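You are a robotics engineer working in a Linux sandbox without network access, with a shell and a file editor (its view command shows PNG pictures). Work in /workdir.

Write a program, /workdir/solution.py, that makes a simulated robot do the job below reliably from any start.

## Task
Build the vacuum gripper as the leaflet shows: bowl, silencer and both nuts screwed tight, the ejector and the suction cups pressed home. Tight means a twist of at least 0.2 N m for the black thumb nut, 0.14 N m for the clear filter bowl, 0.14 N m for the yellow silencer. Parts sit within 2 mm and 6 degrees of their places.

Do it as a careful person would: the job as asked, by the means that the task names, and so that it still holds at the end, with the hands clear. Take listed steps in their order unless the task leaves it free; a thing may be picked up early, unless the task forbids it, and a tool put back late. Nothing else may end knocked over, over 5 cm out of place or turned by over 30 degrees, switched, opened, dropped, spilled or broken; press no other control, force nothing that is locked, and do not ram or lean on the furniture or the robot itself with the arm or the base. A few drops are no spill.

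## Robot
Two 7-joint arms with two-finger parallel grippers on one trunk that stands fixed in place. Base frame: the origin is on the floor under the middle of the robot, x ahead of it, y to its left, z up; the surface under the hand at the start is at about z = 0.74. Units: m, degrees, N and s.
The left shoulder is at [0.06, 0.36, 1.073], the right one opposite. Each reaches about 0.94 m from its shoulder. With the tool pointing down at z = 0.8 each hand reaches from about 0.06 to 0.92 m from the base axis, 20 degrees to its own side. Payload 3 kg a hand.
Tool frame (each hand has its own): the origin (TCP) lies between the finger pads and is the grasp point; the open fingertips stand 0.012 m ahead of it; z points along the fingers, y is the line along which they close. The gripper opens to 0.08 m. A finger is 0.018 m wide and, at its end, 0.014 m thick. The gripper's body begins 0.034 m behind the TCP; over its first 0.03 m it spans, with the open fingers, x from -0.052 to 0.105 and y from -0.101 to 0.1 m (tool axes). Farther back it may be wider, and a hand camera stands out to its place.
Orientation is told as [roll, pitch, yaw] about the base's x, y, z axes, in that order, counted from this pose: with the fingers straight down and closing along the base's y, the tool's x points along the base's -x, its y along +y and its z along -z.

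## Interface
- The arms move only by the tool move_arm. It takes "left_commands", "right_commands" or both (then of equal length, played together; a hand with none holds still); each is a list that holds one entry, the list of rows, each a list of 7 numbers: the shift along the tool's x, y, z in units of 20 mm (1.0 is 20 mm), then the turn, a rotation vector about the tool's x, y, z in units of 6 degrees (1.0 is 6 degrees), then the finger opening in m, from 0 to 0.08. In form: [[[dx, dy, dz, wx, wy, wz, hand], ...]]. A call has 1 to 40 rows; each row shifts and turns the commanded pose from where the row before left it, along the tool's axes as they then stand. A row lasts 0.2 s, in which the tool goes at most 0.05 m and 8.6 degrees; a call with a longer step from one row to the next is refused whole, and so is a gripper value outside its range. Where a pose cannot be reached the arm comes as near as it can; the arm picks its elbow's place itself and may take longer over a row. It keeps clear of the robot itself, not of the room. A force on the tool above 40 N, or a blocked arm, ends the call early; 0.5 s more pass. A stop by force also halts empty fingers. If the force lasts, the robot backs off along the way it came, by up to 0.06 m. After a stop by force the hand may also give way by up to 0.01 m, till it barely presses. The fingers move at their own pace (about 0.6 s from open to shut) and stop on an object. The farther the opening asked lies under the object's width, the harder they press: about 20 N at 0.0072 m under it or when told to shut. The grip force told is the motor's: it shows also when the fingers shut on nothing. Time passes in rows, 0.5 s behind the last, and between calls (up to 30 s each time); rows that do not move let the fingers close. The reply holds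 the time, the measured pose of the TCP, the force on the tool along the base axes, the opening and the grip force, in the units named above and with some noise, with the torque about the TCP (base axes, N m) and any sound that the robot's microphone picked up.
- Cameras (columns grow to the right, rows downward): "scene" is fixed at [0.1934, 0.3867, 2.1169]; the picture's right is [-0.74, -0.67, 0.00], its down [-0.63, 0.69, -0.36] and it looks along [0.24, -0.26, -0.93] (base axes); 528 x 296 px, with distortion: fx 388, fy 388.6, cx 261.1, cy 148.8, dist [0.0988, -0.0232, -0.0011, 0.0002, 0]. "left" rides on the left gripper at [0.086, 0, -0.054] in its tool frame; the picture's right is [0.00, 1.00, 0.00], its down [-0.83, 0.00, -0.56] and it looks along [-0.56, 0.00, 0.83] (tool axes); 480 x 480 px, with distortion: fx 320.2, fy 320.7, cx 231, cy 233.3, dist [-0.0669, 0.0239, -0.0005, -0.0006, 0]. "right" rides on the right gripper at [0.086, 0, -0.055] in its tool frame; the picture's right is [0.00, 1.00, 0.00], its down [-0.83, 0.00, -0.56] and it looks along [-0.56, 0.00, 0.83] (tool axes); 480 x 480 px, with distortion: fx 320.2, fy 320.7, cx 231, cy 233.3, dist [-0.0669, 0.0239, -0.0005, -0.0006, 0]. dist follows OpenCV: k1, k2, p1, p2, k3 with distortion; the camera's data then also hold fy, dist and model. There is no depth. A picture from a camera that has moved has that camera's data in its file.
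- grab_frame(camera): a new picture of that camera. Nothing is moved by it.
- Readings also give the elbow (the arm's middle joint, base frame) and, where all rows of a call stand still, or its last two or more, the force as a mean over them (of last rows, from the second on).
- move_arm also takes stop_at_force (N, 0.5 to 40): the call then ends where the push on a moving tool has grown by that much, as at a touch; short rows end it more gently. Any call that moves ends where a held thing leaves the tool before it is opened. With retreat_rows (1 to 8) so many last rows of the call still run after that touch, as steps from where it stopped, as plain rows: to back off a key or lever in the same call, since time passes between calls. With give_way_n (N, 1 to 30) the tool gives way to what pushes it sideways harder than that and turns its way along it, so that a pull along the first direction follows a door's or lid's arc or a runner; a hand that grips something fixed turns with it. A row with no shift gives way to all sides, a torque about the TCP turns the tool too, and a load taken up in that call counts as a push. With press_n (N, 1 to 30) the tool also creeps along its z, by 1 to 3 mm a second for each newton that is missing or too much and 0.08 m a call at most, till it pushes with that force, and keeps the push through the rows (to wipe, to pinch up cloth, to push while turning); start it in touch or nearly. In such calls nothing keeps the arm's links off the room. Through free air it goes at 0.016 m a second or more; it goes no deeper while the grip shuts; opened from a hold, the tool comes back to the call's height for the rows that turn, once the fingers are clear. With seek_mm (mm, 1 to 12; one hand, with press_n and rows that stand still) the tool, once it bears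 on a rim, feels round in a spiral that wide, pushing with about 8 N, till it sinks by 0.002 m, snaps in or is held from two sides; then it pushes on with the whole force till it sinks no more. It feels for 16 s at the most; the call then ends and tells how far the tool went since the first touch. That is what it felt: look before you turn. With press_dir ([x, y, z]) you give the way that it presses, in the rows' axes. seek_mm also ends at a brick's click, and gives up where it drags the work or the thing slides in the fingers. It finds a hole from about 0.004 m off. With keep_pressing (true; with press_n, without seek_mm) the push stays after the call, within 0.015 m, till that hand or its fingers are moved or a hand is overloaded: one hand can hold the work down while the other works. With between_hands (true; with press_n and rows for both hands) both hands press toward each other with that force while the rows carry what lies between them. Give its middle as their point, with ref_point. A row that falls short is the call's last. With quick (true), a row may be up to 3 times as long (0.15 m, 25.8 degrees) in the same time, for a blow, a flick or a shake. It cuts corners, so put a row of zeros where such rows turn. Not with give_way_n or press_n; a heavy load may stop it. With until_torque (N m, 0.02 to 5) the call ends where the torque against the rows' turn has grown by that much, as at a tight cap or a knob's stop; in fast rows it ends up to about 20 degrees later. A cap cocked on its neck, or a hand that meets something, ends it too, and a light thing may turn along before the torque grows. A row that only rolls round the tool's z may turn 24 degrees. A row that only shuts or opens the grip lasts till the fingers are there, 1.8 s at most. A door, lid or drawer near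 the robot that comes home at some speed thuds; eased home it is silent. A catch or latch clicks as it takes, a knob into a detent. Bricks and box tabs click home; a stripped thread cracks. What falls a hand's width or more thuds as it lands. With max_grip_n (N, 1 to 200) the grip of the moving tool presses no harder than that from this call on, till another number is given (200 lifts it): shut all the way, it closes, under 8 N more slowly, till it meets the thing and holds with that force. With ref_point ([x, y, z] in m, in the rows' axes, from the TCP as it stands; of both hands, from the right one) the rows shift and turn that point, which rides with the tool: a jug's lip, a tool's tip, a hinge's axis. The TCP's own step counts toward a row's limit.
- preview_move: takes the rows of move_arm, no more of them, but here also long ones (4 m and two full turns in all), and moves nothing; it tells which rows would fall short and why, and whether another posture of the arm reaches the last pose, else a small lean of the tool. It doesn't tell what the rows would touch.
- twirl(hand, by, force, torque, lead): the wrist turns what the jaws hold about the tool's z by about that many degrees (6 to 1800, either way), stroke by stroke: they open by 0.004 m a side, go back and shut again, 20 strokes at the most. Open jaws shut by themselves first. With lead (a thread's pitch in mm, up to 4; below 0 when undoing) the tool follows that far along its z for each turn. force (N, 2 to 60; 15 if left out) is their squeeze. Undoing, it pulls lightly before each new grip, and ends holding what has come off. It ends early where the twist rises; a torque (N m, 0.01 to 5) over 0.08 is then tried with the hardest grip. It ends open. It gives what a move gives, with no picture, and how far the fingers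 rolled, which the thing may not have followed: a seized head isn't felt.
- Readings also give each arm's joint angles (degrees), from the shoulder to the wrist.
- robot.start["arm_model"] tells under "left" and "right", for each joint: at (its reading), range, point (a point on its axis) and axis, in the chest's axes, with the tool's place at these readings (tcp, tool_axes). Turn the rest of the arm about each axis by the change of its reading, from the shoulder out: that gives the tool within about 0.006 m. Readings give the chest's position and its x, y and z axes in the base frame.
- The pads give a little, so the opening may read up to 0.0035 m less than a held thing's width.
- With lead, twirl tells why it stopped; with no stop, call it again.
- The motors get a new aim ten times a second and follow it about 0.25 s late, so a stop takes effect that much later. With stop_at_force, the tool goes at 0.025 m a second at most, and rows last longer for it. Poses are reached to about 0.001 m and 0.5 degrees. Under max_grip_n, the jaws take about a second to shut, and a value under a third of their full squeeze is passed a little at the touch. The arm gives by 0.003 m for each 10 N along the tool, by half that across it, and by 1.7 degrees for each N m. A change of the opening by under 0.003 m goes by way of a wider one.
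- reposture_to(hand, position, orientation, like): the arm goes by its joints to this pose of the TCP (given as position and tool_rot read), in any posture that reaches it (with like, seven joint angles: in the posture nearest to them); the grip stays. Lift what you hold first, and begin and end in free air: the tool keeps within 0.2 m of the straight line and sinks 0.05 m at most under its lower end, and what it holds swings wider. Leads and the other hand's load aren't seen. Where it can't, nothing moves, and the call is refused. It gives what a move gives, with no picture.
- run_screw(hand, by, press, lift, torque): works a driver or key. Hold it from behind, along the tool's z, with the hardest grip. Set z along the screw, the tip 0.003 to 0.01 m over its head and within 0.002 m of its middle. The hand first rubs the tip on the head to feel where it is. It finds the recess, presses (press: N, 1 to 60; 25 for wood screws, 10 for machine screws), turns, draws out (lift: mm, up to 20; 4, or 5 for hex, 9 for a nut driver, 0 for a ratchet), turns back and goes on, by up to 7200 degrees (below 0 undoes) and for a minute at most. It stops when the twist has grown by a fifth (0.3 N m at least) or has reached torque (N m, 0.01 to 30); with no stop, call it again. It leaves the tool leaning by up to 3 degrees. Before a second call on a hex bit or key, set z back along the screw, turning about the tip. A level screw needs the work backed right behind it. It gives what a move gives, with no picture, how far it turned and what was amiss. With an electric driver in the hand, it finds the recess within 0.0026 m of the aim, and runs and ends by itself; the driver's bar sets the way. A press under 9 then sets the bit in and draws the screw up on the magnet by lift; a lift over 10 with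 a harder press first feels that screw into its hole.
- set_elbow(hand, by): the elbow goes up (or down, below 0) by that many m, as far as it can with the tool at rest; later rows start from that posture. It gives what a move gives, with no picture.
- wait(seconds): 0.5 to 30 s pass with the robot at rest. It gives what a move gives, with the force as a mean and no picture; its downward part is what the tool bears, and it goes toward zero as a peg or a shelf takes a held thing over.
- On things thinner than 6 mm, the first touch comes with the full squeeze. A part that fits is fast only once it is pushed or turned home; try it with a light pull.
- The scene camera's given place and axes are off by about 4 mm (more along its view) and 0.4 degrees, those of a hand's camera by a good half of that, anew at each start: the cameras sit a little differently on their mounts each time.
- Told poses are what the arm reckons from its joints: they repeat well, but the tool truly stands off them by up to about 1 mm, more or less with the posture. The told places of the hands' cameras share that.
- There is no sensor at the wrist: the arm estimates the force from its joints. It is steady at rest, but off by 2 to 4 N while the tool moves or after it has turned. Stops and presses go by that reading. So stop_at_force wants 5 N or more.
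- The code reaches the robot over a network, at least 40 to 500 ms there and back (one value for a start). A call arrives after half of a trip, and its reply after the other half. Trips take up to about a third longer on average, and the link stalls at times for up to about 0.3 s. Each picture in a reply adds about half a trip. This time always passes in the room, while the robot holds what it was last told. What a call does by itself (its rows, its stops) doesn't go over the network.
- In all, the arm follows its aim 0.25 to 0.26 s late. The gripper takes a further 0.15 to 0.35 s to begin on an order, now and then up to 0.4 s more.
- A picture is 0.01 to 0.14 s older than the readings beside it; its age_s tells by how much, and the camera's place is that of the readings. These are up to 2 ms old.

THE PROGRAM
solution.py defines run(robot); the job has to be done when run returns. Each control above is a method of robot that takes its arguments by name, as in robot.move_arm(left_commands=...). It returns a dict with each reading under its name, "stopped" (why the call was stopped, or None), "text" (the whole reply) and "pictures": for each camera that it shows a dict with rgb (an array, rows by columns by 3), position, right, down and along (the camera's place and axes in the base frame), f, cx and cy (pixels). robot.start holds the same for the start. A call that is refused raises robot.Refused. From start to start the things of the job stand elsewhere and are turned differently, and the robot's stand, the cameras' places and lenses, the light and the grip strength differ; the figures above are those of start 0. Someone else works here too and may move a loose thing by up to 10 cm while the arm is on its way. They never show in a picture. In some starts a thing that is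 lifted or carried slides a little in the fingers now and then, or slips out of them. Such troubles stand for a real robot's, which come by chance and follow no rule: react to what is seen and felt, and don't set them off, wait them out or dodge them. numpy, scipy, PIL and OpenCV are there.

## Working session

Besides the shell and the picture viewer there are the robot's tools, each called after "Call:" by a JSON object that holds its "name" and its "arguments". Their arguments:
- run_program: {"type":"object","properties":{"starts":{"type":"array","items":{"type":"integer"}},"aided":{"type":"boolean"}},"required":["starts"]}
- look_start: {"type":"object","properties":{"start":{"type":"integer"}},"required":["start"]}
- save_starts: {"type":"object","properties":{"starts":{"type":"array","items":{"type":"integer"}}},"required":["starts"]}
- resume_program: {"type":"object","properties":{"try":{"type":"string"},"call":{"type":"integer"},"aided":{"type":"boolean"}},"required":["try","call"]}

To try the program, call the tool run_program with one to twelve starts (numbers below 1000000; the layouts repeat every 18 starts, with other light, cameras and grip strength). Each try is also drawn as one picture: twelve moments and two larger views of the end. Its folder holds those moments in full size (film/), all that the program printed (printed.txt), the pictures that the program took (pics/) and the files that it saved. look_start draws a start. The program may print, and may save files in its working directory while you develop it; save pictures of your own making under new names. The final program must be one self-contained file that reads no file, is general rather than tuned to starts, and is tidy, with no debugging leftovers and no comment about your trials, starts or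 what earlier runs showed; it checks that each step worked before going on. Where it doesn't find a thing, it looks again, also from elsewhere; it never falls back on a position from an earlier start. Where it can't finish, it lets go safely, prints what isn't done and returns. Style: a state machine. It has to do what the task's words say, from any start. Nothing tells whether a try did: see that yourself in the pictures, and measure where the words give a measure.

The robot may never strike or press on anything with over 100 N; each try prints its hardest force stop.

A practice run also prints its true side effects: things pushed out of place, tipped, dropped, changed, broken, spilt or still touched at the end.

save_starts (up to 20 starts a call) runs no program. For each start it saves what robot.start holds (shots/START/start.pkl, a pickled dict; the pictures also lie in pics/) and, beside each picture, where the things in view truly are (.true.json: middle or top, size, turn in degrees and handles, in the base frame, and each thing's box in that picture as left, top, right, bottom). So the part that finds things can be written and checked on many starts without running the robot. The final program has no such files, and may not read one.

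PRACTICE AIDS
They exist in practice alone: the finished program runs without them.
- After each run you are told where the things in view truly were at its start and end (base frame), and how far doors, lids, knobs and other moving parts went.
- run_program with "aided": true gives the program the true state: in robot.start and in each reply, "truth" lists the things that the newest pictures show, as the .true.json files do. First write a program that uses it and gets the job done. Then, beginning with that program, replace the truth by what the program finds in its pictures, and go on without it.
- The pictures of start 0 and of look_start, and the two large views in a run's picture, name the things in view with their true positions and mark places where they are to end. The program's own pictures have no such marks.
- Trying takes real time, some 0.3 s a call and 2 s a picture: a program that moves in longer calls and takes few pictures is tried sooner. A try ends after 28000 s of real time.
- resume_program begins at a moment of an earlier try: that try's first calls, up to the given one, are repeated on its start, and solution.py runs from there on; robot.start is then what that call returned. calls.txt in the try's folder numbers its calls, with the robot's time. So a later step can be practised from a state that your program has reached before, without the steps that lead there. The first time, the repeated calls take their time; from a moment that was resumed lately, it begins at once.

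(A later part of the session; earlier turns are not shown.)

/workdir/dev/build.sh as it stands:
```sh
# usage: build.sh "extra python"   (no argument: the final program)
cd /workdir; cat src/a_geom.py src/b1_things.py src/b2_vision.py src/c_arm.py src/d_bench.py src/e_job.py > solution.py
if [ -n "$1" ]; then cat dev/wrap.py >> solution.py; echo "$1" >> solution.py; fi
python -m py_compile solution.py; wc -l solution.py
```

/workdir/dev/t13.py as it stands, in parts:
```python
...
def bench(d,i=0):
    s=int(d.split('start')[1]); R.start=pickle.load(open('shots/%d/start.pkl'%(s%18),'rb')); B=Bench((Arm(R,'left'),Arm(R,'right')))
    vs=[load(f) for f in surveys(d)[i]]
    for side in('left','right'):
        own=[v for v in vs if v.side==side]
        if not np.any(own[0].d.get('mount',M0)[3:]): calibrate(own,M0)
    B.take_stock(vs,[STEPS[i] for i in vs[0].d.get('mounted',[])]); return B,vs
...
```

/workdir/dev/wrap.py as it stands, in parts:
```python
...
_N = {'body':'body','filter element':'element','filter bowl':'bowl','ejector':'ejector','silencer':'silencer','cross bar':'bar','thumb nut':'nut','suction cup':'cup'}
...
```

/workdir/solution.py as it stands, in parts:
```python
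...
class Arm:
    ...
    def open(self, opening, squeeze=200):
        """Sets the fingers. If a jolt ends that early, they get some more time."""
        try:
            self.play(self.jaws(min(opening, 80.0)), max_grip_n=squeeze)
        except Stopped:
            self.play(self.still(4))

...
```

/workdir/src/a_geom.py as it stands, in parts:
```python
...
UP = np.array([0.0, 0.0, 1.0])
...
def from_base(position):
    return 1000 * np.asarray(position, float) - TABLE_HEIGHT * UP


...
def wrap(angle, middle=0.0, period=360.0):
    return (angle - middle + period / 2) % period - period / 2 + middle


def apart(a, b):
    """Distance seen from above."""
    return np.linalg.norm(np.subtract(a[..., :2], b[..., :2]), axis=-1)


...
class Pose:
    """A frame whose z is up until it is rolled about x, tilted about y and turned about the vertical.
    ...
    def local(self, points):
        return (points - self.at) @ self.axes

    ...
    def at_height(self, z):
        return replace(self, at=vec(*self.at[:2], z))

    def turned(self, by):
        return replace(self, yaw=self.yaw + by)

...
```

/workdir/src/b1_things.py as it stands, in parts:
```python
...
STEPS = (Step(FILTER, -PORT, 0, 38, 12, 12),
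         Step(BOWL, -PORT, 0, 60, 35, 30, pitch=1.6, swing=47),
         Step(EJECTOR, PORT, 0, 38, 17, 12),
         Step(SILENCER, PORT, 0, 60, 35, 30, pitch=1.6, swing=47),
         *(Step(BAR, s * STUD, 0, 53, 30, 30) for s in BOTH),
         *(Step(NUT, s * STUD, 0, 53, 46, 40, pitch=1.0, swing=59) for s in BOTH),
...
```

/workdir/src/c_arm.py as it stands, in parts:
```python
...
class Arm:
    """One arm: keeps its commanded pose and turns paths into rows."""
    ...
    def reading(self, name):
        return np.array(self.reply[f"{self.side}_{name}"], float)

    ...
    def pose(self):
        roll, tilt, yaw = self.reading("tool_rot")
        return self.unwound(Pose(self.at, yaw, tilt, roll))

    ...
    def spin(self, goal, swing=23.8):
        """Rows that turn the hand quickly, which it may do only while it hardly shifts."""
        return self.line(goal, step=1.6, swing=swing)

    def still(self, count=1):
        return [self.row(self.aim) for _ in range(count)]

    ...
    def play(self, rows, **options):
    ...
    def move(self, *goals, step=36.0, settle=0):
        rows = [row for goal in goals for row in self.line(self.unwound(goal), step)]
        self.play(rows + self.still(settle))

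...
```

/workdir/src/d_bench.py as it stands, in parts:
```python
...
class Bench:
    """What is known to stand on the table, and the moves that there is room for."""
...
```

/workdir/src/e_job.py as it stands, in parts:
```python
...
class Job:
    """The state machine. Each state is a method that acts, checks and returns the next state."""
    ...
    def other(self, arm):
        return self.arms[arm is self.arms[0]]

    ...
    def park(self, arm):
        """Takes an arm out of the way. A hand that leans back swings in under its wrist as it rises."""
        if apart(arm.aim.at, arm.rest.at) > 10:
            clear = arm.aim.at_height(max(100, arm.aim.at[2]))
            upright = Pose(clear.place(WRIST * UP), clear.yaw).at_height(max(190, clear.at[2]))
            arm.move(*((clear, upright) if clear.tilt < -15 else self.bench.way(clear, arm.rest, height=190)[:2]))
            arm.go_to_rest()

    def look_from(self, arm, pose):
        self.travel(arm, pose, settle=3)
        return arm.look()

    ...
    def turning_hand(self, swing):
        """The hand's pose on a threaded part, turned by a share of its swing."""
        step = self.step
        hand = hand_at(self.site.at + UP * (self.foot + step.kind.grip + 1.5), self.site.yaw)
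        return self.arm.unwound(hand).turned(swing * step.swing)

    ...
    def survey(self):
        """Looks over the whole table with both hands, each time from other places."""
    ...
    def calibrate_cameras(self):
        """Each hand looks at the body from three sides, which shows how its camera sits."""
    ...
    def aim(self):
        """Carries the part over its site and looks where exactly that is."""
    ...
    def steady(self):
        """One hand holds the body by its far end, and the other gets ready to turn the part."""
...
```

Call:
{"name": "resume_program", "arguments": {"try": "038_start118", "call": 283, "aided": true}}

```text
start 118: the program ran to its end; ended at 884 s after 110 calls; force stops 0; side effects: none; picture: runs/040_start118/film.png
truly, at the start (base frame, m): silver gripper body middle [0.628, 0.233, 0.766], turned 172.0 degrees; red cross bar middle [0.613, 0.409, 0.753], turned 25.0 degrees; red cross bar middle [0.418, 0.38, 0.753], turned 111.0 degrees; white filter element middle [0.576, 0.132, 0.764], turned -91.0 degrees; black thumb nut middle [0.681, 0.031, 0.748], turned -92.0 degrees; black thumb nut middle [0.606, 0.535, 0.748], turned -18.0 degrees; blue suction cup middle [0.452, -0.076, 0.752], turned -160.0 degrees; blue suction cup middle [0.65, 0.125, 0.752], turned 55.0 degrees; blue suction cup middle [0.722, -0.223, 0.752], turned 69.0 degrees; blue suction cup middle [0.606, -0.202, 0.752], turned 121.0 degrees; red ejector cartridge middle [0.58, -0.12, 0.764], turned 80.0 degrees; clear filter bowl middle [0.654, -0.32, 0.758], turned 67.0 degrees; yellow silencer middle [0.695, -0.141, 0.763], turned 63.0 degrees; black cartridge stand middle [0.555, -0.06, 0.749], turned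 -90.0 degrees; leaflet middle [0.913, 0.046, 0.873], turned -91.0 degrees
truly, at the end (base frame, m): silver gripper body middle [0.424, 0.072, 0.766], turned 87.0 degrees; red cross bar middle [0.428, 0.148, 0.783], turned 87.0 degrees; red cross bar middle [0.42, -0.004, 0.783], turned 87.0 degrees; white filter element middle [0.423, 0.048, 0.776], turned -110.0 degrees; black thumb nut middle [0.681, 0.031, 0.748], turned -92.0 degrees; black thumb nut middle [0.606, 0.535, 0.748], turned -18.0 degrees; blue suction cup middle [0.452, -0.076, 0.752], turned -160.0 degrees; blue suction cup middle [0.65, 0.125, 0.752], turned 55.0 degrees; blue suction cup middle [0.722, -0.223, 0.752], turned 69.0 degrees; blue suction cup middle [0.606, -0.202, 0.752], turned 121.0 degrees; clear filter bowl middle [0.423, 0.048, 0.788], turned 100.0 degrees; yellow silencer middle [0.425, 0.096, 0.793], turned 107.0 degrees
   0  691.6 survey     bar      l foot None w79.8 cpu7.3 | part-tcp[  92.4  -68.6 -320.3] foot 0 yaw -127 tilt 90 body[424.  72.] 87
  26  719.3 lay_flat   bar      l foot None w30.1 cpu0.0 | part-tcp[ 46.2 -35.9 -56.2] foot 0 yaw 53 tilt 0 body[424.  72.] 87
  34  775.3 survey     bar      l foot None w79.8 cpu7.0 | part-tcp[  79.5  -85.2 -317.1] foot 0 yaw 53 tilt 0 body[424.  72.] 87
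        spot bar L0.93 z-0.0 err [0.1 0.6] 0
  60  795.9 fetch      bar      l foot None w19.6 cpu0.1 | part-tcp[-28.8  21.2  -2.3] foot 0 yaw 53 tilt 0 body[424.  72.] 87
        spot body L0.69 z0.3 err [0.4 0.4] 0
  67  804.7 aim        bar      l foot 59 w19.6 cpu0.1 | part-tcp[-36.8   1.9  -1.3] foot 59 yaw 87 tilt 0 body[424.  72.] 87
  71  810.2 insert     bar      l foot 29.9 w19.6 cpu0.0 | part-tcp[-37.1   1.5  -1. ] foot 30 yaw 87 tilt 1 body[424.  72.] 87
  72  814.7 release    bar      l foot 29.9 w28.7 cpu0.0 | part-tcp[-36.    1.8 -62. ] foot 30 yaw 87 tilt 0 body[424.  72.] 87
        spot body L0.65 z0.3 err [0.4 0.1] 0
  75  828.4 check      bar      l foot 31.0 w9.5 cpu0.1 
        spot bar L0.93 z-0.1 err [0.6 0.5] 0
  82  844.7 fetch      bar      l foot 31.0 w19.6 cpu0.1 | part-tcp[-15.6  31.3  -1.8] foot 0 yaw 25 tilt 0 body[424.  72.] 87
        spot body L0.72 z0.5 err [0.5 0.3] 0
  90  852.8 aim        bar      l foot 59 w19.6 cpu0.1 | part-tcp[-35.7   1.6  -1.5] foot 61 yaw 87 tilt 0 body[424.  72.] 87
  94  858.1 insert     bar      l foot 29.8 w19.6 cpu0.0 | part-tcp[-35.2   1.7  -0.5] foot 30 yaw 87 tilt 0 body[424.  72.] 87
  95  862.7 release    bar      l foot 29.8 w28.7 cpu0.0 | part-tcp[-35.1   1.9 -61.5] foot 30 yaw 87 tilt 0 body[424.  72.] 87
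        spot body L0.69 z0.2 err [0.7 0.3] 0
  98  876.0 check               l foot 30.8 w9.5 cpu0.1 
The vacuum gripper is built.
 105  884.2 finish              l foot 30.8 w19.2 cpu0.0
```

```bash
cd /workdir; sh dev/build.sh; awk 'length>120{print FILENAME": "FNR}' solution.py; python -m pyflakes solution.py 2>&1 | head; python - <<'E'
import ast,re,collections
s=open('solution.py').read(); t=ast.parse(s)
names=collections.Counter(re.findall(r'[A-Za-z_]\w*',s))
defs=set()
for n in ast.walk(t):
    if isinstance(n,(ast.FunctionDef,ast.ClassDef)): defs.add(n.name)
    if isinstance(n,ast.Name) and isinstance(n.ctx,ast.Store): defs.add(n.id)
    if isinstance(n,ast.Attribute) and isinstance(n.ctx,ast.Store): defs.add(n.attr)
    if isinstance(n,ast.alias): defs.add(n.asname or n.name)
    if isinstance(n,ast.arg): defs.add(n.arg)
print([d for d in defs if names[d]<2])
E
grep -nE "open\(|pickle|truth|start [0-9]|trial" solution.py | grep -v "\.open(" ; cp solution.py dev/final_v1.py
```

```text
1580 solution.py
python3.13: No module named pyflakes
[]
832:    def open(self, opening, squeeze=200):
1140:def comes_true(trial, times, tries):
1141:    """Repeats a trial till it has come out true so many times; tells whether it did."""
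1143:        times -= trial()
```

Call:
{"name": "run_program", "arguments": {"starts": [125,126,127,128,129,130,131,132,133,134,135,136]}}

```text
start 125: the program ran to its end; ended at 1118 s after 575 calls; force stops 0; side effects: none; picture: runs/041_start125/film.png
truly, at the start (base frame, m): silver gripper body middle [0.587, 0.108, 0.766], turned -98.0 degrees; red cross bar middle [0.53, 0.472, 0.753], turned 82.0 degrees; red cross bar middle [0.694, 0.314, 0.753], turned -172.0 degrees; white filter element middle [0.46, 0.12, 0.764], turned 71.0 degrees; black thumb nut middle [0.383, 0.402, 0.748], turned 174.0 degrees; black thumb nut middle [0.57, 0.388, 0.748], turned 55.0 degrees; blue suction cup middle [0.464, -0.053, 0.752], turned -58.0 degrees; blue suction cup middle [0.417, 0.117, 0.752], turned -10.0 degrees; blue suction cup middle [0.669, -0.284, 0.752], turned -86.0 degrees; blue suction cup middle [0.526, -0.335, 0.752], turned 108.0 degrees; red ejector cartridge middle [0.698, 0.067, 0.764], turned 69.0 degrees; clear filter bowl middle [0.684, 0.198, 0.758], turned 126.0 degrees; yellow silencer middle [0.656, -0.132, 0.763], turned 27.0 degrees; leaflet middle [0.899, 0.113, 0.873], turned -91.0 degrees; black cartridge stand middle [0.555, -0.06, 0.749], turned -90.0 degrees
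truly, at the end (base frame, m): silver gripper body middle [0.549, 0.078, 0.766], turned -94.0 degrees; red cross bar middle [0.554, 0.154, 0.783], turned 86.0 degrees; red cross bar middle [0.544, 0.003, 0.783], turned 86.0 degrees; white filter element middle [0.551, 0.102, 0.776], turned 27.0 degrees; black thumb nut middle [0.554, 0.154, 0.788], turned 108.0 degrees; black thumb nut middle [0.544, 0.003, 0.788], turned 17.0 degrees; blue suction cup middle [0.612, 0.15, 0.799], turned 88.0 degrees; blue suction cup middle [0.496, 0.158, 0.799], turned 16.0 degrees; blue suction cup middle [0.602, -0.001, 0.799], turned -27.0 degrees; blue suction cup middle [0.486, 0.007, 0.799], turned 133.0 degrees; clear filter bowl middle [0.551, 0.102, 0.788], turned 108.0 degrees; yellow silencer middle [0.548, 0.054, 0.793], turned 53.0 degrees
The vacuum gripper is built.

start 126: the program ran to its end; ended at 1479 s after 603 calls; force stops 0; side effects: none; picture: runs/041_start126/film.png
truly, at the start (base frame, m): silver gripper body middle [0.589, 0.185, 0.766], turned -89.0 degrees; red cross bar middle [0.542, 0.331, 0.753], turned 78.0 degrees; red cross bar middle [0.679, 0.443, 0.753], turned -176.0 degrees; white filter element middle [0.485, 0.147, 0.764], turned 67.0 degrees; black thumb nut middle [0.606, 0.461, 0.748], turned 112.0 degrees; black thumb nut middle [0.354, 0.236, 0.748], turned -39.0 degrees; blue suction cup middle [0.508, -0.289, 0.752], turned 179.0 degrees; blue suction cup middle [0.696, 0.26, 0.752], turned -85.0 degrees; blue suction cup middle [0.747, -0.082, 0.752], turned 41.0 degrees; blue suction cup middle [0.557, -0.127, 0.752], turned -106.0 degrees; red ejector cartridge middle [0.463, -0.108, 0.764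], turned 88.0 degrees; clear filter bowl middle [0.503, -0.104, 0.758], turned -110.0 degrees; yellow silencer middle [0.69, -0.124, 0.763], turned -147.0 degrees; leaflet middle [0.881, 0.168, 0.873], turned -92.0 degrees; black cartridge stand middle [0.555, -0.01, 0.749], turned -90.0 degrees
truly, at the end (base frame, m): silver gripper body middle [0.449, 0.019, 0.766], turned -81.0 degrees; red cross bar middle [0.436, 0.094, 0.783], turned -81.0 degrees; red cross bar middle [0.462, -0.056, 0.783], turned 99.0 degrees; white filter element middle [0.446, 0.043, 0.776], turned 55.0 degrees; black thumb nut middle [0.461, -0.056, 0.788], turned -32.0 degrees; blue suction cup middle [0.404, -0.065, 0.799], turned -31.0 degrees; blue suction cup middle [0.519, -0.047, 0.799], turned 95.0 degrees; clear filter bowl middle [0.445, 0.043, 0.788], turned -41.0 degrees; yellow silencer middle [0.453, -0.005, 0.793], turned -108.0 degrees
Setback in fetch: the cross bar is not in the fingers
The vacuum gripper is built.

start 127: the program ran to its end; ended at 1204 s after 597 calls; force stops 0; side effects: none; picture: runs/041_start127/film.png
truly, at the start (base frame, m): silver gripper body middle [0.635, 0.129, 0.766], turned 3.0 degrees; red cross bar middle [0.756, 0.227, 0.753], turned -93.0 degrees; red cross bar middle [0.513, 0.394, 0.753], turned 74.0 degrees; white filter element middle [0.786, 0.084, 0.764], turned 85.0 degrees; black thumb nut middle [0.775, 0.286, 0.748], turned 32.0 degrees; black thumb nut middle [0.734, 0.4, 0.748], turned -91.0 degrees; blue suction cup middle [0.489, 0.114, 0.752], turned 147.0 degrees; blue suction cup middle [0.784, 0.013, 0.752], turned 123.0 degrees; blue suction cup middle [0.494, 0.018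, 0.752], turned 107.0 degrees; blue suction cup middle [0.581, -0.165, 0.752], turned -161.0 degrees; red ejector cartridge middle [0.648, 0.011, 0.764], turned 79.0 degrees; clear filter bowl middle [0.411, -0.013, 0.758], turned 45.0 degrees; yellow silencer middle [0.495, -0.178, 0.763], turned -173.0 degrees; black cartridge stand middle [0.605, -0.06, 0.749], turned -90.0 degrees; leaflet middle [0.951, 0.102, 0.873], turned -93.0 degrees
truly, at the end (base frame, m): silver gripper body middle [0.327, 0.039, 0.766], turned -99.0 degrees; red cross bar middle [0.315, -0.036, 0.783], turned 81.0 degrees; red cross bar middle [0.338, 0.114, 0.783], turned -99.0 degrees; white filter element middle [0.331, 0.063, 0.776], turned 47.0 degrees; black thumb nut middle [0.315, -0.036, 0.788], turned -111.0 degrees; black thumb nut middle [0.339, 0.114, 0.788], turned -172.0 degrees; blue suction cup middle [0.396, 0.105, 0.799], turned 93.0 degrees; blue suction cup middle [0.372, -0.045, 0.799], turned -21.0 degrees; blue suction cup middle [0.281, 0.123, 0.799], turned 114.0 degrees; blue suction cup middle [0.258, -0.027, 0.799], turned -155.0 degrees; clear filter bowl middle [0.331, 0.063, 0.788], turned 51.0 degrees; yellow silencer middle [0.323, 0.015, 0.793], turned -163.0 degrees
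Setback in fetch: the silencer is not where it was
The vacuum gripper is built.

start 128: the program ran to its end; ended at 1527 s after 734 calls; force stops 2, the hardest at 40 N; side effects: none; picture: runs/041_start128/film.png
truly, at the start (base frame, m): silver gripper body middle [0.619, 0.185, 0.766], turned 105.0 degrees; red cross bar middle [0.677, 0.388, 0.753], turned -82.0 degrees; red cross bar middle [0.506, 0.446, 0.753], turned 122.0 degrees; white filter element middle [0.505, 0.139, 0.764], turned -74.0 degrees; black thumb nut middle [0.727, 0.19, 0.748], turned -55.0 degrees; black thumb nut middle [0.615, 0.511, 0.748], turned -97.0 degrees; blue suction cup middle [0.72, -0.208, 0.752], turned -73.0 degrees; blue suction cup middle [0.622, -0.19, 0.752], turned -36.0 degrees; blue suction cup middle [0.798, -0.163, 0.752], turned 96.0 degrees; blue suction cup middle [0.427, -0.032, 0.752], turned -62.0 degrees; red ejector cartridge middle [0.574, 0.018, 0.764], turned -170.0 degrees; clear filter bowl middle [0.425, -0.154, 0.758], turned 134.0 degrees; yellow silencer middle [0.692, -0.015, 0.763], turned -98.0 degrees; black cartridge stand middle [0.555, -0.06, 0.749], turned -90.0 degrees; leaflet middle [0.884, 0.109, 0.873], turned -83.0 degrees
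truly, at the end (base frame, m): silver gripper body middle [0.415, 0.108, 0.766], turned 87.0 degrees; red cross bar middle [0.42, 0.184, 0.783], turned -93.0 degrees; red cross bar middle [0.412, 0.032, 0.783], turned 87.0 degrees; black thumb nut middle [0.419, 0.184, 0.788], turned -155.0 degrees; black thumb nut middle [0.412, 0.032, 0.788], turned -149.0 degrees; blue suction cup middle [0.47, 0.029, 0.799], turned -75.0 degrees; blue suction cup middle [0.354, 0.035, 0.799], turned -24.0 degrees; blue suction cup middle [0.478, 0.181, 0.799], turned -133.0 degrees; blue suction cup middle [0.362, 0.187, 0.799], turned 52.0 degrees; clear filter bowl middle [0.414, 0.084, 0.788], turned 145.0 degrees; yellow silencer middle [0.417, 0.132, 0.793], turned -71.0 degrees
Setback in fetch: the suction cup is not where it was
Setback in insert: the suction cup does not go on
The vacuum gripper is built.

start 129: the program ran to its end; ended at 1450 s after 709 calls; force stops 2, the hardest at 40 N; side effects: none; picture: runs/041_start129/film.png
truly, at the start (base frame, m): silver gripper body middle [0.573, 0.159, 0.766], turned -97.0 degrees; red cross bar middle [0.706, 0.228, 0.753], turned -146.0 degrees; red cross bar middle [0.591, 0.394, 0.753], turned -142.0 degrees; white filter element middle [0.476, -0.023, 0.764], turned -41.0 degrees; black thumb nut middle [0.349, 0.302, 0.748], turned 142.0 degrees; black thumb nut middle [0.608, 0.034, 0.748], turned -89.0 degrees; blue suction cup middle [0.433, 0.239, 0.752], turned 12.0 degrees; blue suction cup middle [0.648, -0.053, 0.752], turned 82.0 degrees; blue suction cup middle [0.49, 0.027, 0.752], turned 99.0 degrees; blue suction cup middle [0.514, -0.195, 0.752], turned 47.0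 degrees; red ejector cartridge middle [0.579, -0.307, 0.764], turned -128.0 degrees; clear filter bowl middle [0.357, -0.116, 0.758], turned -19.0 degrees; yellow silencer middle [0.721, 0.113, 0.763], turned 172.0 degrees; black cartridge stand middle [0.555, -0.06, 0.749], turned -90.0 degrees
truly, at the end (base frame, m): silver gripper body middle [0.396, 0.035, 0.766], turned -88.0 degrees; red cross bar middle [0.398, -0.041, 0.783], turned -88.0 degrees; red cross bar middle [0.393, 0.111, 0.783], turned 92.0 degrees; white filter element middle [0.395, 0.059, 0.776], turned -40.0 degrees; black thumb nut middle [0.393, 0.111, 0.788], turned 70.0 degrees; black thumb nut middle [0.398, -0.041, 0.788], turned 168.0 degrees; blue suction cup middle [0.451, 0.113, 0.799], turned -29.0 degrees; blue suction cup middle [0.456, -0.039, 0.799], turned 160.0 degrees; blue suction cup middle [0.335, 0.109, 0.799], turned -154.0 degrees; blue suction cup middle [0.34, -0.043, 0.799], turned 64.0 degrees; clear filter bowl middle [0.395, 0.059, 0.788], turned -17.0 degrees; yellow silencer middle [0.396, 0.011, 0.793], turned 144.0 degrees
Setback in tighten: stopped in row 6 (right hand): the held thing left the tool; the commanded pose is now the measured one
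The silencer is not home yet
Setback in tighten: stopped in row 4 (left hand): the force on the tool passed its limit at 40 N (the readings are from after the stop); the commanded pose is now the measured one
The silencer is not home yet
The vacuum gripper is built.

start 130: the program ran to its end; ended at 1285 s after 604 calls; force stops 0; side effects: none; picture: runs/041_start130/film.png
truly, at the start (base frame, m): silver gripper body middle [0.412, 0.127, 0.766], turned 117.0 degrees; red cross bar middle [0.589, 0.103, 0.753], turned -85.0 degrees; red cross bar middle [0.676, 0.46, 0.753], turned -114.0 degrees; white filter element middle [0.74, 0.006, 0.764], turned 48.0 degrees; black thumb nut middle [0.593, 0.215, 0.748], turned 107.0 degrees; black thumb nut middle [0.765, 0.153, 0.748], turned 15.0 degrees; blue suction cup middle [0.584, 0.036, 0.752], turned 138.0 degrees; blue suction cup middle [0.736, -0.155, 0.752], turned 1.0 degrees; blue suction cup middle [0.504, -0.278, 0.752], turned -53.0 degrees; blue suction cup middle [0.636, 0.03, 0.752], turned -94.0 degrees; red ejector cartridge middle [0.676, -0.016, 0.764], turned -138.0 degrees; clear filter bowl middle [0.633, 0.279, 0.758], turned -126.0 degrees; yellow silencer middle [0.595, -0.194, 0.763], turned -57.0 degrees; black cartridge stand middle [0.555, -0.06, 0.749], turned -90.0 degrees
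truly, at the end (base frame, m): silver gripper body middle [0.424, 0.073, 0.766], turned 86.0 degrees; red cross bar middle [0.419, -0.003, 0.783], turned -94.0 degrees; red cross bar middle [0.429, 0.149, 0.783], turned -94.0 degrees; white filter element middle [0.422, 0.049, 0.776], turned 19.0 degrees; black thumb nut middle [0.418, -0.003, 0.788], turned 81.0 degrees; black thumb nut middle [0.429, 0.149, 0.788], turned -88.0 degrees; blue suction cup middle [0.477, -0.007, 0.799], turned -1.0 degrees; blue suction cup middle [0.371, 0.153, 0.799], turned -46.0 degrees; blue suction cup middle [0.361, 0.001, 0.799], turned -42.0 degrees; blue suction cup middle [0.487, 0.145, 0.799], turned -127.0 degrees; clear filter bowl middle [0.422, 0.049, 0.788], turned -160.0 degrees; yellow silencer middle [0.425, 0.097, 0.793], turned -17.0 degrees
Setback in aim: stopped in row 7 (left hand): the held thing left the tool; the commanded pose is now the measured one
The vacuum gripper is built.

start 131: the program ran to its end; ended at 1184 s after 588 calls; force stops 0; side effects: none; picture: runs/041_start131/film.png
truly, at the start (base frame, m): silver gripper body middle [0.825, 0.224, 0.766], turned -136.0 degrees; red cross bar middle [0.613, 0.342, 0.753], turned -52.0 degrees; red cross bar middle [0.673, 0.162, 0.753], turned -9.0 degrees; white filter element middle [0.653, -0.169, 0.764], turned -18.0 degrees; black thumb nut middle [0.779, 0.455, 0.748], turned -117.0 degrees; black thumb nut middle [0.732, 0.406, 0.748], turned -99.0 degrees; blue suction cup middle [0.616, -0.053, 0.752], turned -147.0 degrees; blue suction cup middle [0.74, -0.185, 0.752], turned 107.0 degrees; blue suction cup middle [0.575, -0.133, 0.752], turned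 11.0 degrees; blue suction cup middle [0.783, -0.257, 0.752], turned -154.0 degrees; red ejector cartridge middle [0.894, -0.266, 0.764], turned -91.0 degrees; clear filter bowl middle [0.731, -0.026, 0.758], turned -92.0 degrees; yellow silencer middle [0.819, -0.004, 0.763], turned 27.0 degrees; black cartridge stand middle [0.705, -0.11, 0.749], turned -90.0 degrees
truly, at the end (base frame, m): silver gripper body middle [0.498, 0.077, 0.766], turned -93.0 degrees; red cross bar middle [0.493, 0.001, 0.783], turned -94.0 degrees; red cross bar middle [0.502, 0.153, 0.783], turned 86.0 degrees; white filter element middle [0.499, 0.101, 0.776], turned 11.0 degrees; black thumb nut middle [0.493, 0.001, 0.788], turned -165.0 degrees; black thumb nut middle [0.502, 0.153, 0.788], turned -171.0 degrees; blue suction cup middle [0.444, 0.157, 0.799], turned 120.0 degrees; blue suction cup middle [0.435, 0.005, 0.799], turned 121.0 degrees; blue suction cup middle [0.56, 0.149, 0.799], turned 127.0 degrees; blue suction cup middle [0.551, -0.003, 0.799], turned -113.0 degrees; clear filter bowl middle [0.499, 0.101, 0.788], turned -98.0 degrees; yellow silencer middle [0.496, 0.053, 0.793], turned 53.0 degrees
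The vacuum gripper is built.

start 132: the program ran to its end; ended at 1310 s after 601 calls; force stops 0; side effects: none; picture: runs/041_start132/film.png
truly, at the start (base frame, m): silver gripper body middle [0.608, 0.142, 0.766], turned 91.0 degrees; red cross bar middle [0.549, 0.342, 0.753], turned -74.0 degrees; red cross bar middle [0.697, 0.38, 0.753], turned 33.0 degrees; white filter element middle [0.514, -0.194, 0.764], turned -9.0 degrees; black thumb nut middle [0.48, 0.446, 0.748], turned 178.0 degrees; black thumb nut middle [0.69, 0.145, 0.748], turned -26.0 degrees; blue suction cup middle [0.611, -0.238, 0.752], turned -162.0 degrees; blue suction cup middle [0.699, -0.003, 0.752], turned -120.0 degrees; blue suction cup middle [0.466, 0.103, 0.752], turned 162.0 degrees; blue suction cup middle [0.437, -0.007, 0.752], turned -157.0 degrees; red ejector cartridge middle [0.734, 0.252, 0.764], turned 115.0 degrees; clear filter bowl middle [0.651, -0.137, 0.758], turned -150.0 degrees; yellow silencer middle [0.688, -0.267, 0.763], turned 119.0 degrees; leaflet middle [0.884, 0.033, 0.873], turned -85.0 degrees; black cartridge stand middle [0.555, -0.06, 0.749], turned -90.0 degrees
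truly, at the end (base frame, m): silver gripper body middle [0.325, 0.028, 0.766], turned 93.0 degrees; red cross bar middle [0.321, 0.104, 0.783], turned -87.0 degrees; red cross bar middle [0.33, -0.048, 0.783], turned 94.0 degrees; white filter element middle [0.326, 0.004, 0.776], turned 47.0 degrees; black thumb nut middle [0.329, -0.048, 0.788], turned 38.0 degrees; black thumb nut middle [0.321, 0.103, 0.788], turned -90.0 degrees; blue suction cup middle [0.379, 0.107, 0.799], turned -22.0 degrees; blue suction cup middle [0.263, 0.1, 0.799], turned -176.0 degrees; blue suction cup middle [0.272, -0.052, 0.799], turned -149.0 degrees; blue suction cup middle [0.388, -0.045, 0.799], turned 145.0 degrees; clear filter bowl middle [0.326, 0.004, 0.788], turned -104.0 degrees; yellow silencer middle [0.324, 0.052, 0.793], turned 167.0 degrees
Setback in fetch: the silencer is not where it was
The vacuum gripper is built.

start 133: the program ran to its end; ended at 1433 s after 673 calls; force stops 0; side effects: none; picture: runs/041_start133/film.png
truly, at the start (base frame, m): silver gripper body middle [0.635, 0.188, 0.766], turned -98.0 degrees; red cross bar middle [0.449, 0.382, 0.753], turned -101.0 degrees; red cross bar middle [0.745, 0.448, 0.753], turned 39.0 degrees; white filter element middle [0.535, 0.302, 0.764], turned 48.0 degrees; black thumb nut middle [0.618, 0.399, 0.748], turned 54.0 degrees; black thumb nut middle [0.552, 0.444, 0.748], turned -167.0 degrees; blue suction cup middle [0.525, 0.162, 0.752], turned -47.0 degrees; blue suction cup middle [0.813, 0.155, 0.752], turned -160.0 degrees; blue suction cup middle [0.799, -0.031, 0.752], turned 91.0 degrees; blue suction cup middle [0.628, -0.069, 0.752], turned -92.0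 degrees; red ejector cartridge middle [0.716, 0.323, 0.764], turned 28.0 degrees; clear filter bowl middle [0.502, 0.258, 0.758], turned -44.0 degrees; yellow silencer middle [0.789, 0.213, 0.763], turned 73.0 degrees; black cartridge stand middle [0.605, -0.01, 0.749], turned -90.0 degrees
truly, at the end (base frame, m): silver gripper body middle [0.477, 0.022, 0.766], turned -95.0 degrees; red cross bar middle [0.483, 0.098, 0.783], turned -94.0 degrees; red cross bar middle [0.47, -0.054, 0.783], turned -95.0 degrees; white filter element middle [0.479, 0.046, 0.776], turned 22.0 degrees; black thumb nut middle [0.471, -0.054, 0.788], turned 4.0 degrees; black thumb nut middle [0.483, 0.098, 0.788], turned 103.0 degrees; blue suction cup middle [0.425, 0.102, 0.799], turned -36.0 degrees; blue suction cup middle [0.412, -0.049, 0.799], turned -133.0 degrees; blue suction cup middle [0.528, -0.059, 0.799], turned 160.0 degrees; blue suction cup middle [0.54, 0.093, 0.799], turned -126.0 degrees; clear filter bowl middle [0.478, 0.046, 0.788], turned -79.0 degrees; yellow silencer middle [0.475, -0.002, 0.793], turned 38.0 degrees
Setback in aim: stopped in row 7 (left hand): the held thing left the tool; the commanded pose is now the measured one
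Setback in fetch: the cross bar is not where it was
Setback in aim: stopped in row 23 (left hand): the held thing left the tool; the commanded pose is now the measured one
Setback in check: the cross bar is not on the work
The vacuum gripper is built.

start 134: the program ran to its end; ended at 1291 s after 561 calls; force stops 0; side effects: none; picture: runs/041_start134/film.png
truly, at the start (base frame, m): silver gripper body middle [0.735, 0.154, 0.766], turned 78.0 degrees; red cross bar middle [0.661, 0.354, 0.753], turned -176.0 degrees; red cross bar middle [0.472, 0.341, 0.753], turned 177.0 degrees; white filter element middle [0.797, -0.075, 0.764], turned -170.0 degrees; black thumb nut middle [0.777, 0.492, 0.748], turned -29.0 degrees; black thumb nut middle [0.527, 0.444, 0.748], turned -28.0 degrees; blue suction cup middle [0.453, -0.259, 0.752], turned 98.0 degrees; blue suction cup middle [0.404, 0.016, 0.752], turned 67.0 degrees; blue suction cup middle [0.851, -0.058, 0.752], turned 49.0 degrees; blue suction cup middle [0.658, -0.095, 0.752], turned 20.0 degrees; red ejector cartridge middle [0.623, 0.124, 0.764], turned 28.0 degrees; clear filter bowl middle [0.57, 0.182, 0.758], turned -149.0 degrees; yellow silencer middle [0.619, 0.068, 0.763], turned 110.0 degrees; black cartridge stand middle [0.605, -0.01, 0.749], turned -90.0 degrees; leaflet middle [0.934, 0.22, 0.873], turned -84.0 degrees
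truly, at the end (base frame, m): silver gripper body middle [0.49, -0.097, 0.766], turned 100.0 degrees; red cross bar middle [0.476, -0.023, 0.783], turned -80.0 degrees; red cross bar middle [0.505, -0.172, 0.783], turned 100.0 degrees; white filter element middle [0.494, -0.121, 0.776], turned -153.0 degrees; black thumb nut middle [0.477, -0.023, 0.788], turned -122.0 degrees; black thumb nut middle [0.504, -0.172, 0.788], turned -163.0 degrees; blue suction cup middle [0.448, -0.183, 0.799], turned 105.0 degrees; blue suction cup middle [0.562, -0.162, 0.799], turned -85.0 degrees; blue suction cup middle [0.419, -0.033, 0.799], turned 13.0 degrees; blue suction cup middle [0.533, -0.013, 0.799], turned 119.0 degrees; clear filter bowl middle [0.495, -0.121, 0.788], turned 159.0 degrees; yellow silencer middle [0.486, -0.074, 0.793], turned 91.0 degrees
The vacuum gripper is built.

start 135: the program ran to its end; ended at 1479 s after 598 calls; force stops 0; side effects: none; picture: runs/041_start135/film.png
truly, at the start (base frame, m): silver gripper body middle [0.599, 0.138, 0.766], turned -117.0 degrees; red cross bar middle [0.517, 0.448, 0.753], turned 45.0 degrees; red cross bar middle [0.77, 0.406, 0.753], turned -12.0 degrees; white filter element middle [0.755, 0.054, 0.764], turned 168.0 degrees; black thumb nut middle [0.636, 0.469, 0.748], turned -17.0 degrees; black thumb nut middle [0.661, 0.302, 0.748], turned -72.0 degrees; blue suction cup middle [0.435, -0.227, 0.752], turned -32.0 degrees; blue suction cup middle [0.377, -0.081, 0.752], turned -76.0 degrees; blue suction cup middle [0.58, -0.188, 0.752], turned -52.0 degrees; blue suction cup middle [0.658, -0.042, 0.752], turned 24.0 degrees; red ejector cartridge middle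 [0.426, 0.051, 0.764], turned -156.0 degrees; clear filter bowl middle [0.721, 0.236, 0.758], turned -25.0 degrees; yellow silencer middle [0.742, -0.21, 0.763], turned 143.0 degrees; black cartridge stand middle [0.555, -0.06, 0.749], turned -90.0 degrees
truly, at the end (base frame, m): silver gripper body middle [0.536, 0.088, 0.766], turned -92.0 degrees; red cross bar middle [0.54, 0.164, 0.783], turned 88.0 degrees; red cross bar middle [0.533, 0.012, 0.783], turned -92.0 degrees; white filter element middle [0.537, 0.112, 0.776], turned 124.0 degrees; black thumb nut middle [0.539, 0.164, 0.788], turned -104.0 degrees; black thumb nut middle [0.533, 0.012, 0.788], turned -119.0 degrees; blue suction cup middle [0.598, 0.162, 0.799], turned 86.0 degrees; blue suction cup middle [0.475, 0.015, 0.799], turned -95.0 degrees; blue suction cup middle [0.591, 0.01, 0.799], turned -9.0 degrees; blue suction cup middle [0.482, 0.166, 0.799], turned 37.0 degrees; clear filter bowl middle [0.537, 0.112, 0.788], turned -59.0 degrees; yellow silencer middle [0.535, 0.064, 0.793], turned 171.0 degrees
Setback in fetch: the thumb nut is not where it was
The vacuum gripper is built.

start 136: the program ran to its end; ended at 1164 s after 574 calls; force stops 1, the hardest at 40 N; side effects: none; picture: runs/041_start136/film.png
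truly, at the start (base frame, m): silver gripper body middle [0.628, 0.233, 0.766], turned 172.0 degrees; red cross bar middle [0.613, 0.409, 0.753], turned 25.0 degrees; red cross bar middle [0.418, 0.38, 0.753], turned 111.0 degrees; white filter element middle [0.576, 0.133, 0.764], turned -91.0 degrees; black thumb nut middle [0.681, 0.032, 0.748], turned -92.0 degrees; black thumb nut middle [0.606, 0.535, 0.748], turned -18.0 degrees; blue suction cup middle [0.452, -0.076, 0.752], turned -160.0 degrees; blue suction cup middle [0.65, 0.125, 0.752], turned 55.0 degrees; blue suction cup middle [0.722, -0.223, 0.752], turned 69.0 degrees; blue suction cup middle [0.606, -0.202, 0.752], turned 121.0 degrees; red ejector cartridge middle [0.58, -0.12, 0.764], turned 80.0 degrees; clear filter bowl middle [0.654, -0.32, 0.758], turned 67.0 degrees; yellow silencer middle [0.695, -0.141, 0.763], turned 63.0 degrees; black cartridge stand middle [0.555, -0.06, 0.749], turned -90.0 degrees
truly, at the end (base frame, m): silver gripper body middle [0.423, 0.066, 0.766], turned 86.0 degrees; red cross bar middle [0.428, 0.142, 0.783], turned 86.0 degrees; red cross bar middle [0.418, -0.009, 0.783], turned 86.0 degrees; white filter element middle [0.421, 0.043, 0.776], turned -116.0 degrees; black thumb nut middle [0.428, 0.142, 0.788], turned -138.0 degrees; black thumb nut middle [0.417, -0.009, 0.788], turned -80.0 degrees; blue suction cup middle [0.476, -0.013, 0.799], turned -133.0 degrees; blue suction cup middle [0.486, 0.138, 0.799], turned 6.0 degrees; blue suction cup middle [0.37, 0.146, 0.799], turned 20.0 degrees; blue suction cup middle [0.36, -0.006, 0.799], turned 130.0 degrees; clear filter bowl middle [0.421, 0.042, 0.788], turned 109.0 degrees; yellow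 silencer middle [0.424, 0.09, 0.793], turned 105.0 degrees
The vacuum gripper is built.
```

View /workdir/runs/041_start126/film.png

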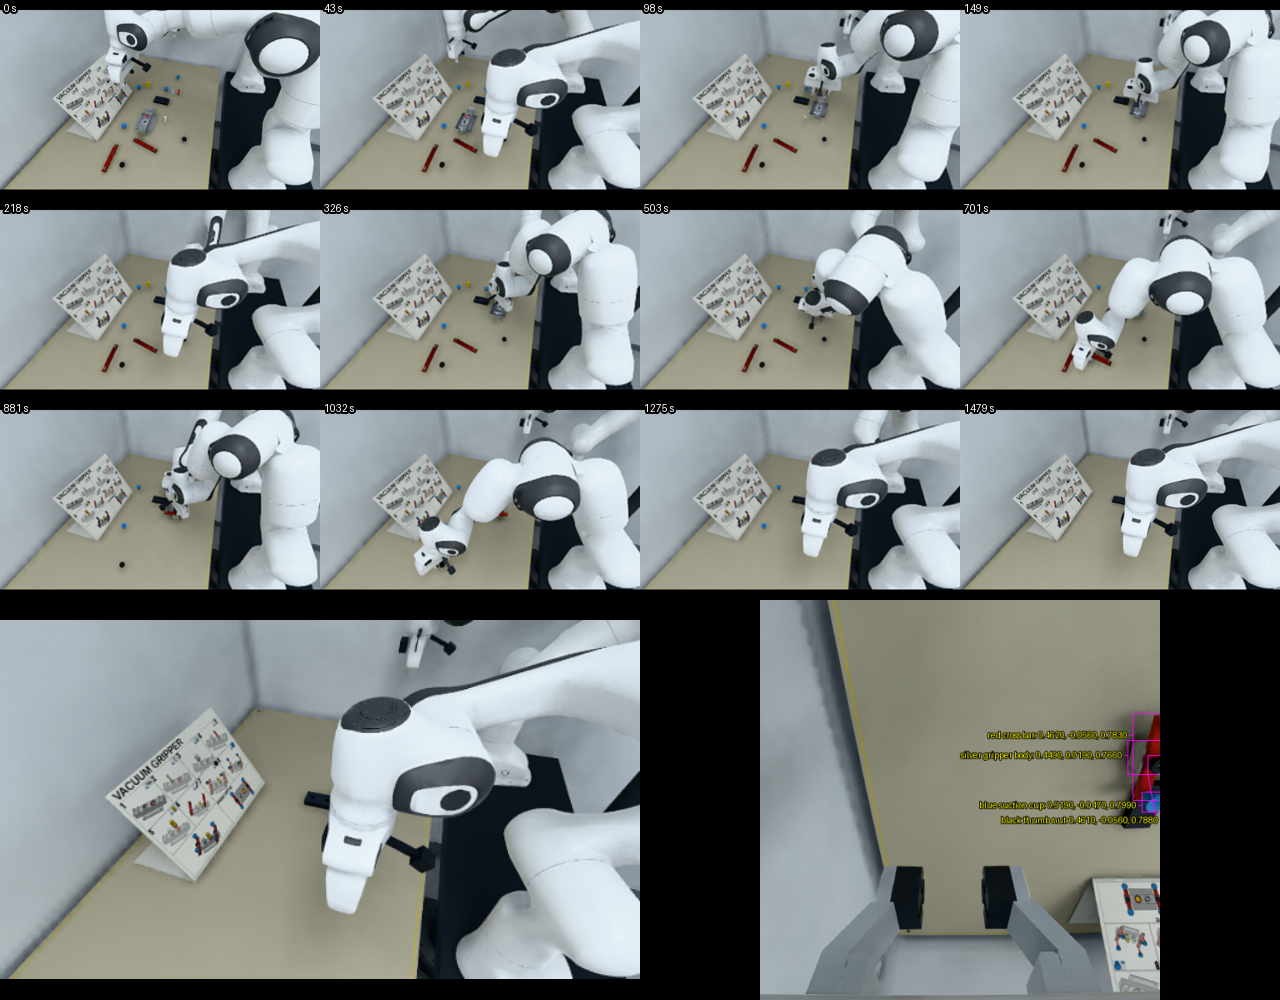

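View /workdir/runs/041_start129/film.png

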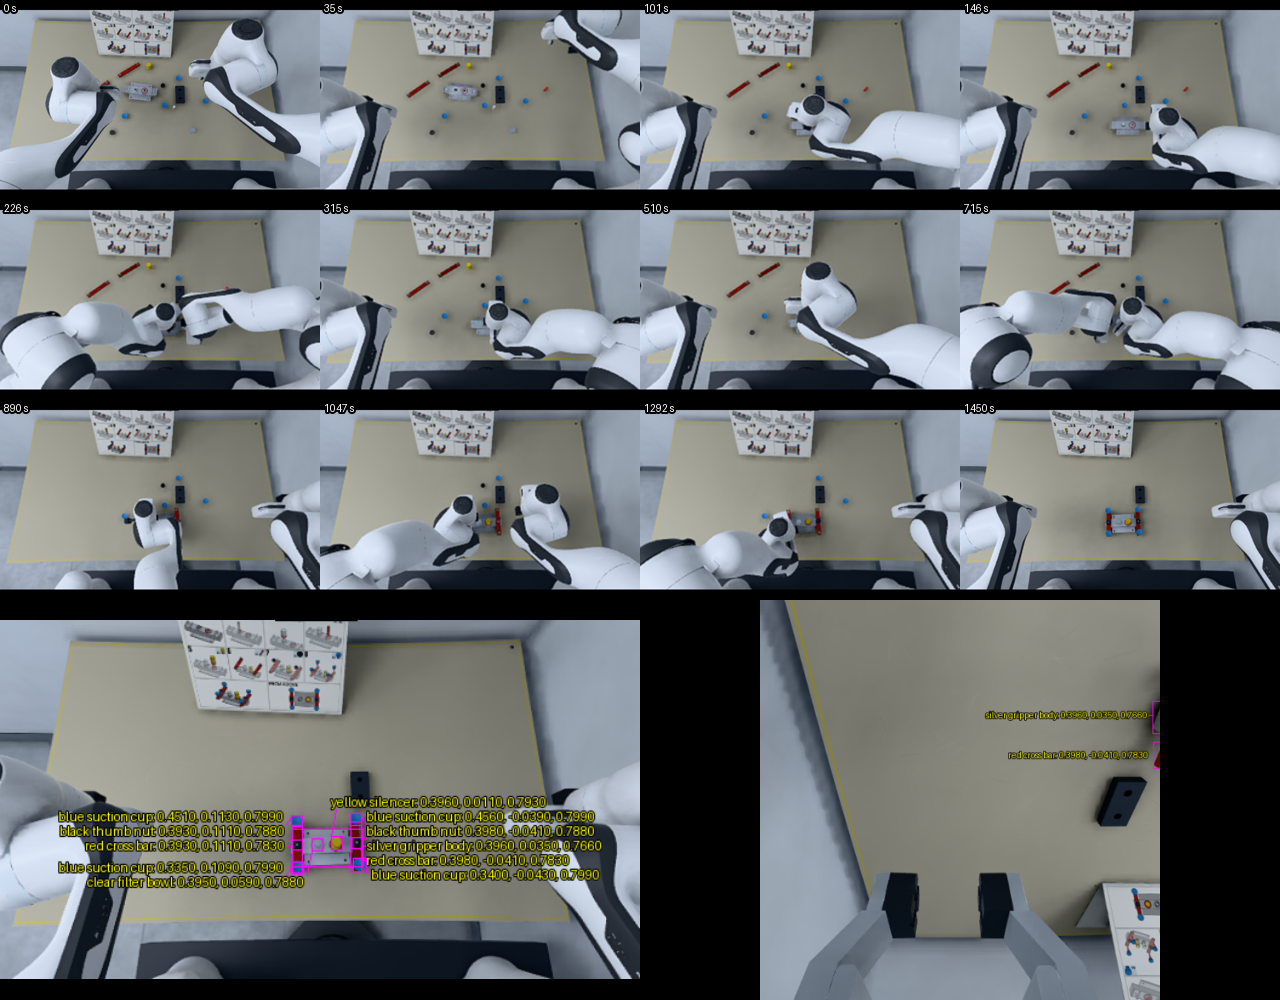

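```bash
cd /workdir; ls runs/041_start129 runs/041_start129/film; tail -5 runs/041_start126/calls.txt; grep -vE "s (move_arm|grab_frame|reposture_to)$" runs/041_start12[689]/calls.txt | head -20
```

```text
runs/041_start129:
calls.txt
film
film.png
pics
printed.txt
solution.py

runs/041_start129/film:
00_0s.png
01_35s.png
02_101s.png
03_146s.png
04_226s.png
05_315s.png
06_510s.png
07_715s.png
08_890s.png
09_1047s.png
10_1292s.png
11_1450s.png
599 1470.7 s move_arm
600 1472.3 s move_arm
601 1474.3 s move_arm
602 1475.9 s move_arm
603 1478.7 s reposture_to
```

```bash
cd /workdir; cat dev/tt2.py; cat dev/tq3.py; python dev/tq3.py runs/038_start12[0-2] | cut -c1-260
```

```text
    print(truth())
    def stroke(o,d=1,sw=8,span=SW):
        arm.open(W+7); arm.play(arm.spin(mid.turned(span*d))); arm.open(o); g=arm.reading('gripper_force')
        arm.play(arm.spin(mid.turned(-span*d),swing=sw)); print('g',g,'dir',d,'sw',sw,truth()[:28],arm.reply.get('heard',''))
    for o in (22,22,21,21,20,20,18.5,18.5,0,0): stroke(o)
    for o in (22,21,20,18.5,0): stroke(o,-1,span=20)
    for o in (0,0,0,0): stroke(o,sw=23.8)
    arm.open(W+7); arm.play(arm.spin(mid)); arm.shut(); z=arm.aim.at[2]; F=[]
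    for i in range(14):
        arm.play(arm.line(arm.aim.shifted(-UP))+arm.still(1)); F.append((round(float(arm.at[2]),1),float(arm.push)))
        if arm.push>32: break
    print(F); arm.move(arm.aim.at_height(arm.at[2])); arm.open(W+7)
# per part: how far it truly turned (against the body) in each call; * = torque stop
import re,sys,numpy as np
for d in sys.argv[1:]:
    out=''; prev=''
    for l in open(d+'/calls.log'):
        w=l.split(); st=w[2]
        if st not in('run_down','test_twist','tighten'): prev=st; continue
        m=re.search(r' g(\d+).*part-tcp.* yaw (\S+) tilt.*\] (\S+)$',l)
        if not m: continue
        y=float(m[2])-float(m[3]); mark='*' if 'torque grew' in l else '!' if 'stopped' in l else ''
        if prev=='steady': side=w[4]; out+=' | %sg%s'%(side,m[1]); rd=[]; py=y; b0=float(m[3])
        if w[4]!=side: out+=' b%d'%(float(m[3])-b0); continue
        dy=(py-y+30)%360-30
        if st=='run_down': rd.append('%d%s'%(dy,mark)); py=y
        else:
            if prev!=st: out+=(' '+','.join(rd[-2:])+'!'*sum('!' in r for r in rd[:-2]) if st=='test_twist' else '')+' /'
            if int(m[1])>5 and w[5]!='n1': out+=' %d%s'%(dy,mark); py=y
        prev=st
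    print(d[5:].replace('_start','_'),out)
038_120  | lg18 231,0 / -5* -1* -5* / 11 0 b-4 | rg18 231,-1 / -2* -11* 4* / 9 0 b-1 | lg18 -10,65 / 1* 2* -1* / 2 2 1 0 b0 | rg18 -2,56 / 6* 0* 0* / 1 1 4 2 b0
038_121  | lg27 246,0 / -7* -5* 8* / 4 0 b-2 | rg20 263,34 / -12* 3* 3* / 6 0 b-1 | lg27 -6,81 / 5* -1* 0* / 4 2 1 1 b-1 | rg27 -16,97 / -1* 0* 0* / 3 0 1 0 b-1
038_122  | lg16 259,0 / -8* -5* 2* / 10 0 b-2 | rg16 230,0 / 0* 0* 0* / 1 -1 b-1 | lg16 -2,38 / 0* 3* 1* / 4 1 1 0 b-2 | rg15 0,44 / 4* 1* -10* / 11 2 0 2 b-1
```

```bash
cd /workdir; cat > dev/audit.py <<'E'
Arm.look=_look; Bench.spot=_spot
def run(robot):
    robot.start['pictures']={s:robot.grab_frame(camera=s)['pictures'][s] for s in ('left','right')}
    job=Job(robot); job.mounted=list(STEPS); job.todo=[STEPS[1]]; job.placed=True
    job.survey(); W=job.bench.work; job.park(job.arms[1]); seen={}
    for yaw in (-100,-20):
        job.look_from(job.arms[0],Pose(W.pose.at+200*UP,yaw)); T=robot.grab_frame(camera='left')['truth']
        b=[t for t in T if 'body' in t['name']][0]; P=Pose(from_base(b['centre']),b['yaw'])
        for t in T: seen[t['name'],tuple(t['centre'])]='%s%s z%d t%d'%(t['name'].split()[-1],np.int32(P.local(from_base(t['centre']))[:2].round()),round(t['foot_top_z'][0]*1000-740),t['tilt'])
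    print(*seen.values(),sep='; ')
    job.calibrate_cameras()
    for step in (s for s in STEPS if s.pitch):
        for a in job.arms: job.park(a)
        job.todo=[step]; job.foot=step.seat; job.steady(); arm=job.arm
        def yaw():
            T=robot.grab_frame(camera=arm.side)['truth']
            n=min((t for t in T if _N[step.kind.name] in t['name']),key=lambda t:apart(from_base(t['centre']),arm.at))
            return n['yaw']-[t for t in T if 'body' in t['name']][0]['yaw']
        arm.play(arm.still(4)); y0=yaw(); t0=arm.reading('torque')[2]; out=[]
        for turn in (4,8,16,30):
            arm.play(arm.spin(job.turning_hand(0).turned(-turn),swing=2)+arm.still(4)); out.append('%d: %.2f Nm, part %d'%(turn,arm.reading('torque')[2]-t0,wrap(y0-yaw())))
        print(step.kind.name,' | '.join(out),flush=True)
        arm.open(step.kind.width+9); arm.move(job.turning_hand(0)); arm.move(arm.aim.at_height(110),step=12); job.other(arm).open(40); job.park(job.other(arm))
E
sh dev/build.sh "$(cat dev/audit.py)"; for s in $(seq 125 136); do tail -1 runs/041_start$s/calls.txt | cut -d' ' -f1; done | tr '\n' ' '
```

```text
1723 solution.py
575 603 597 734 709 604 588 601 673 561 598 574 
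```

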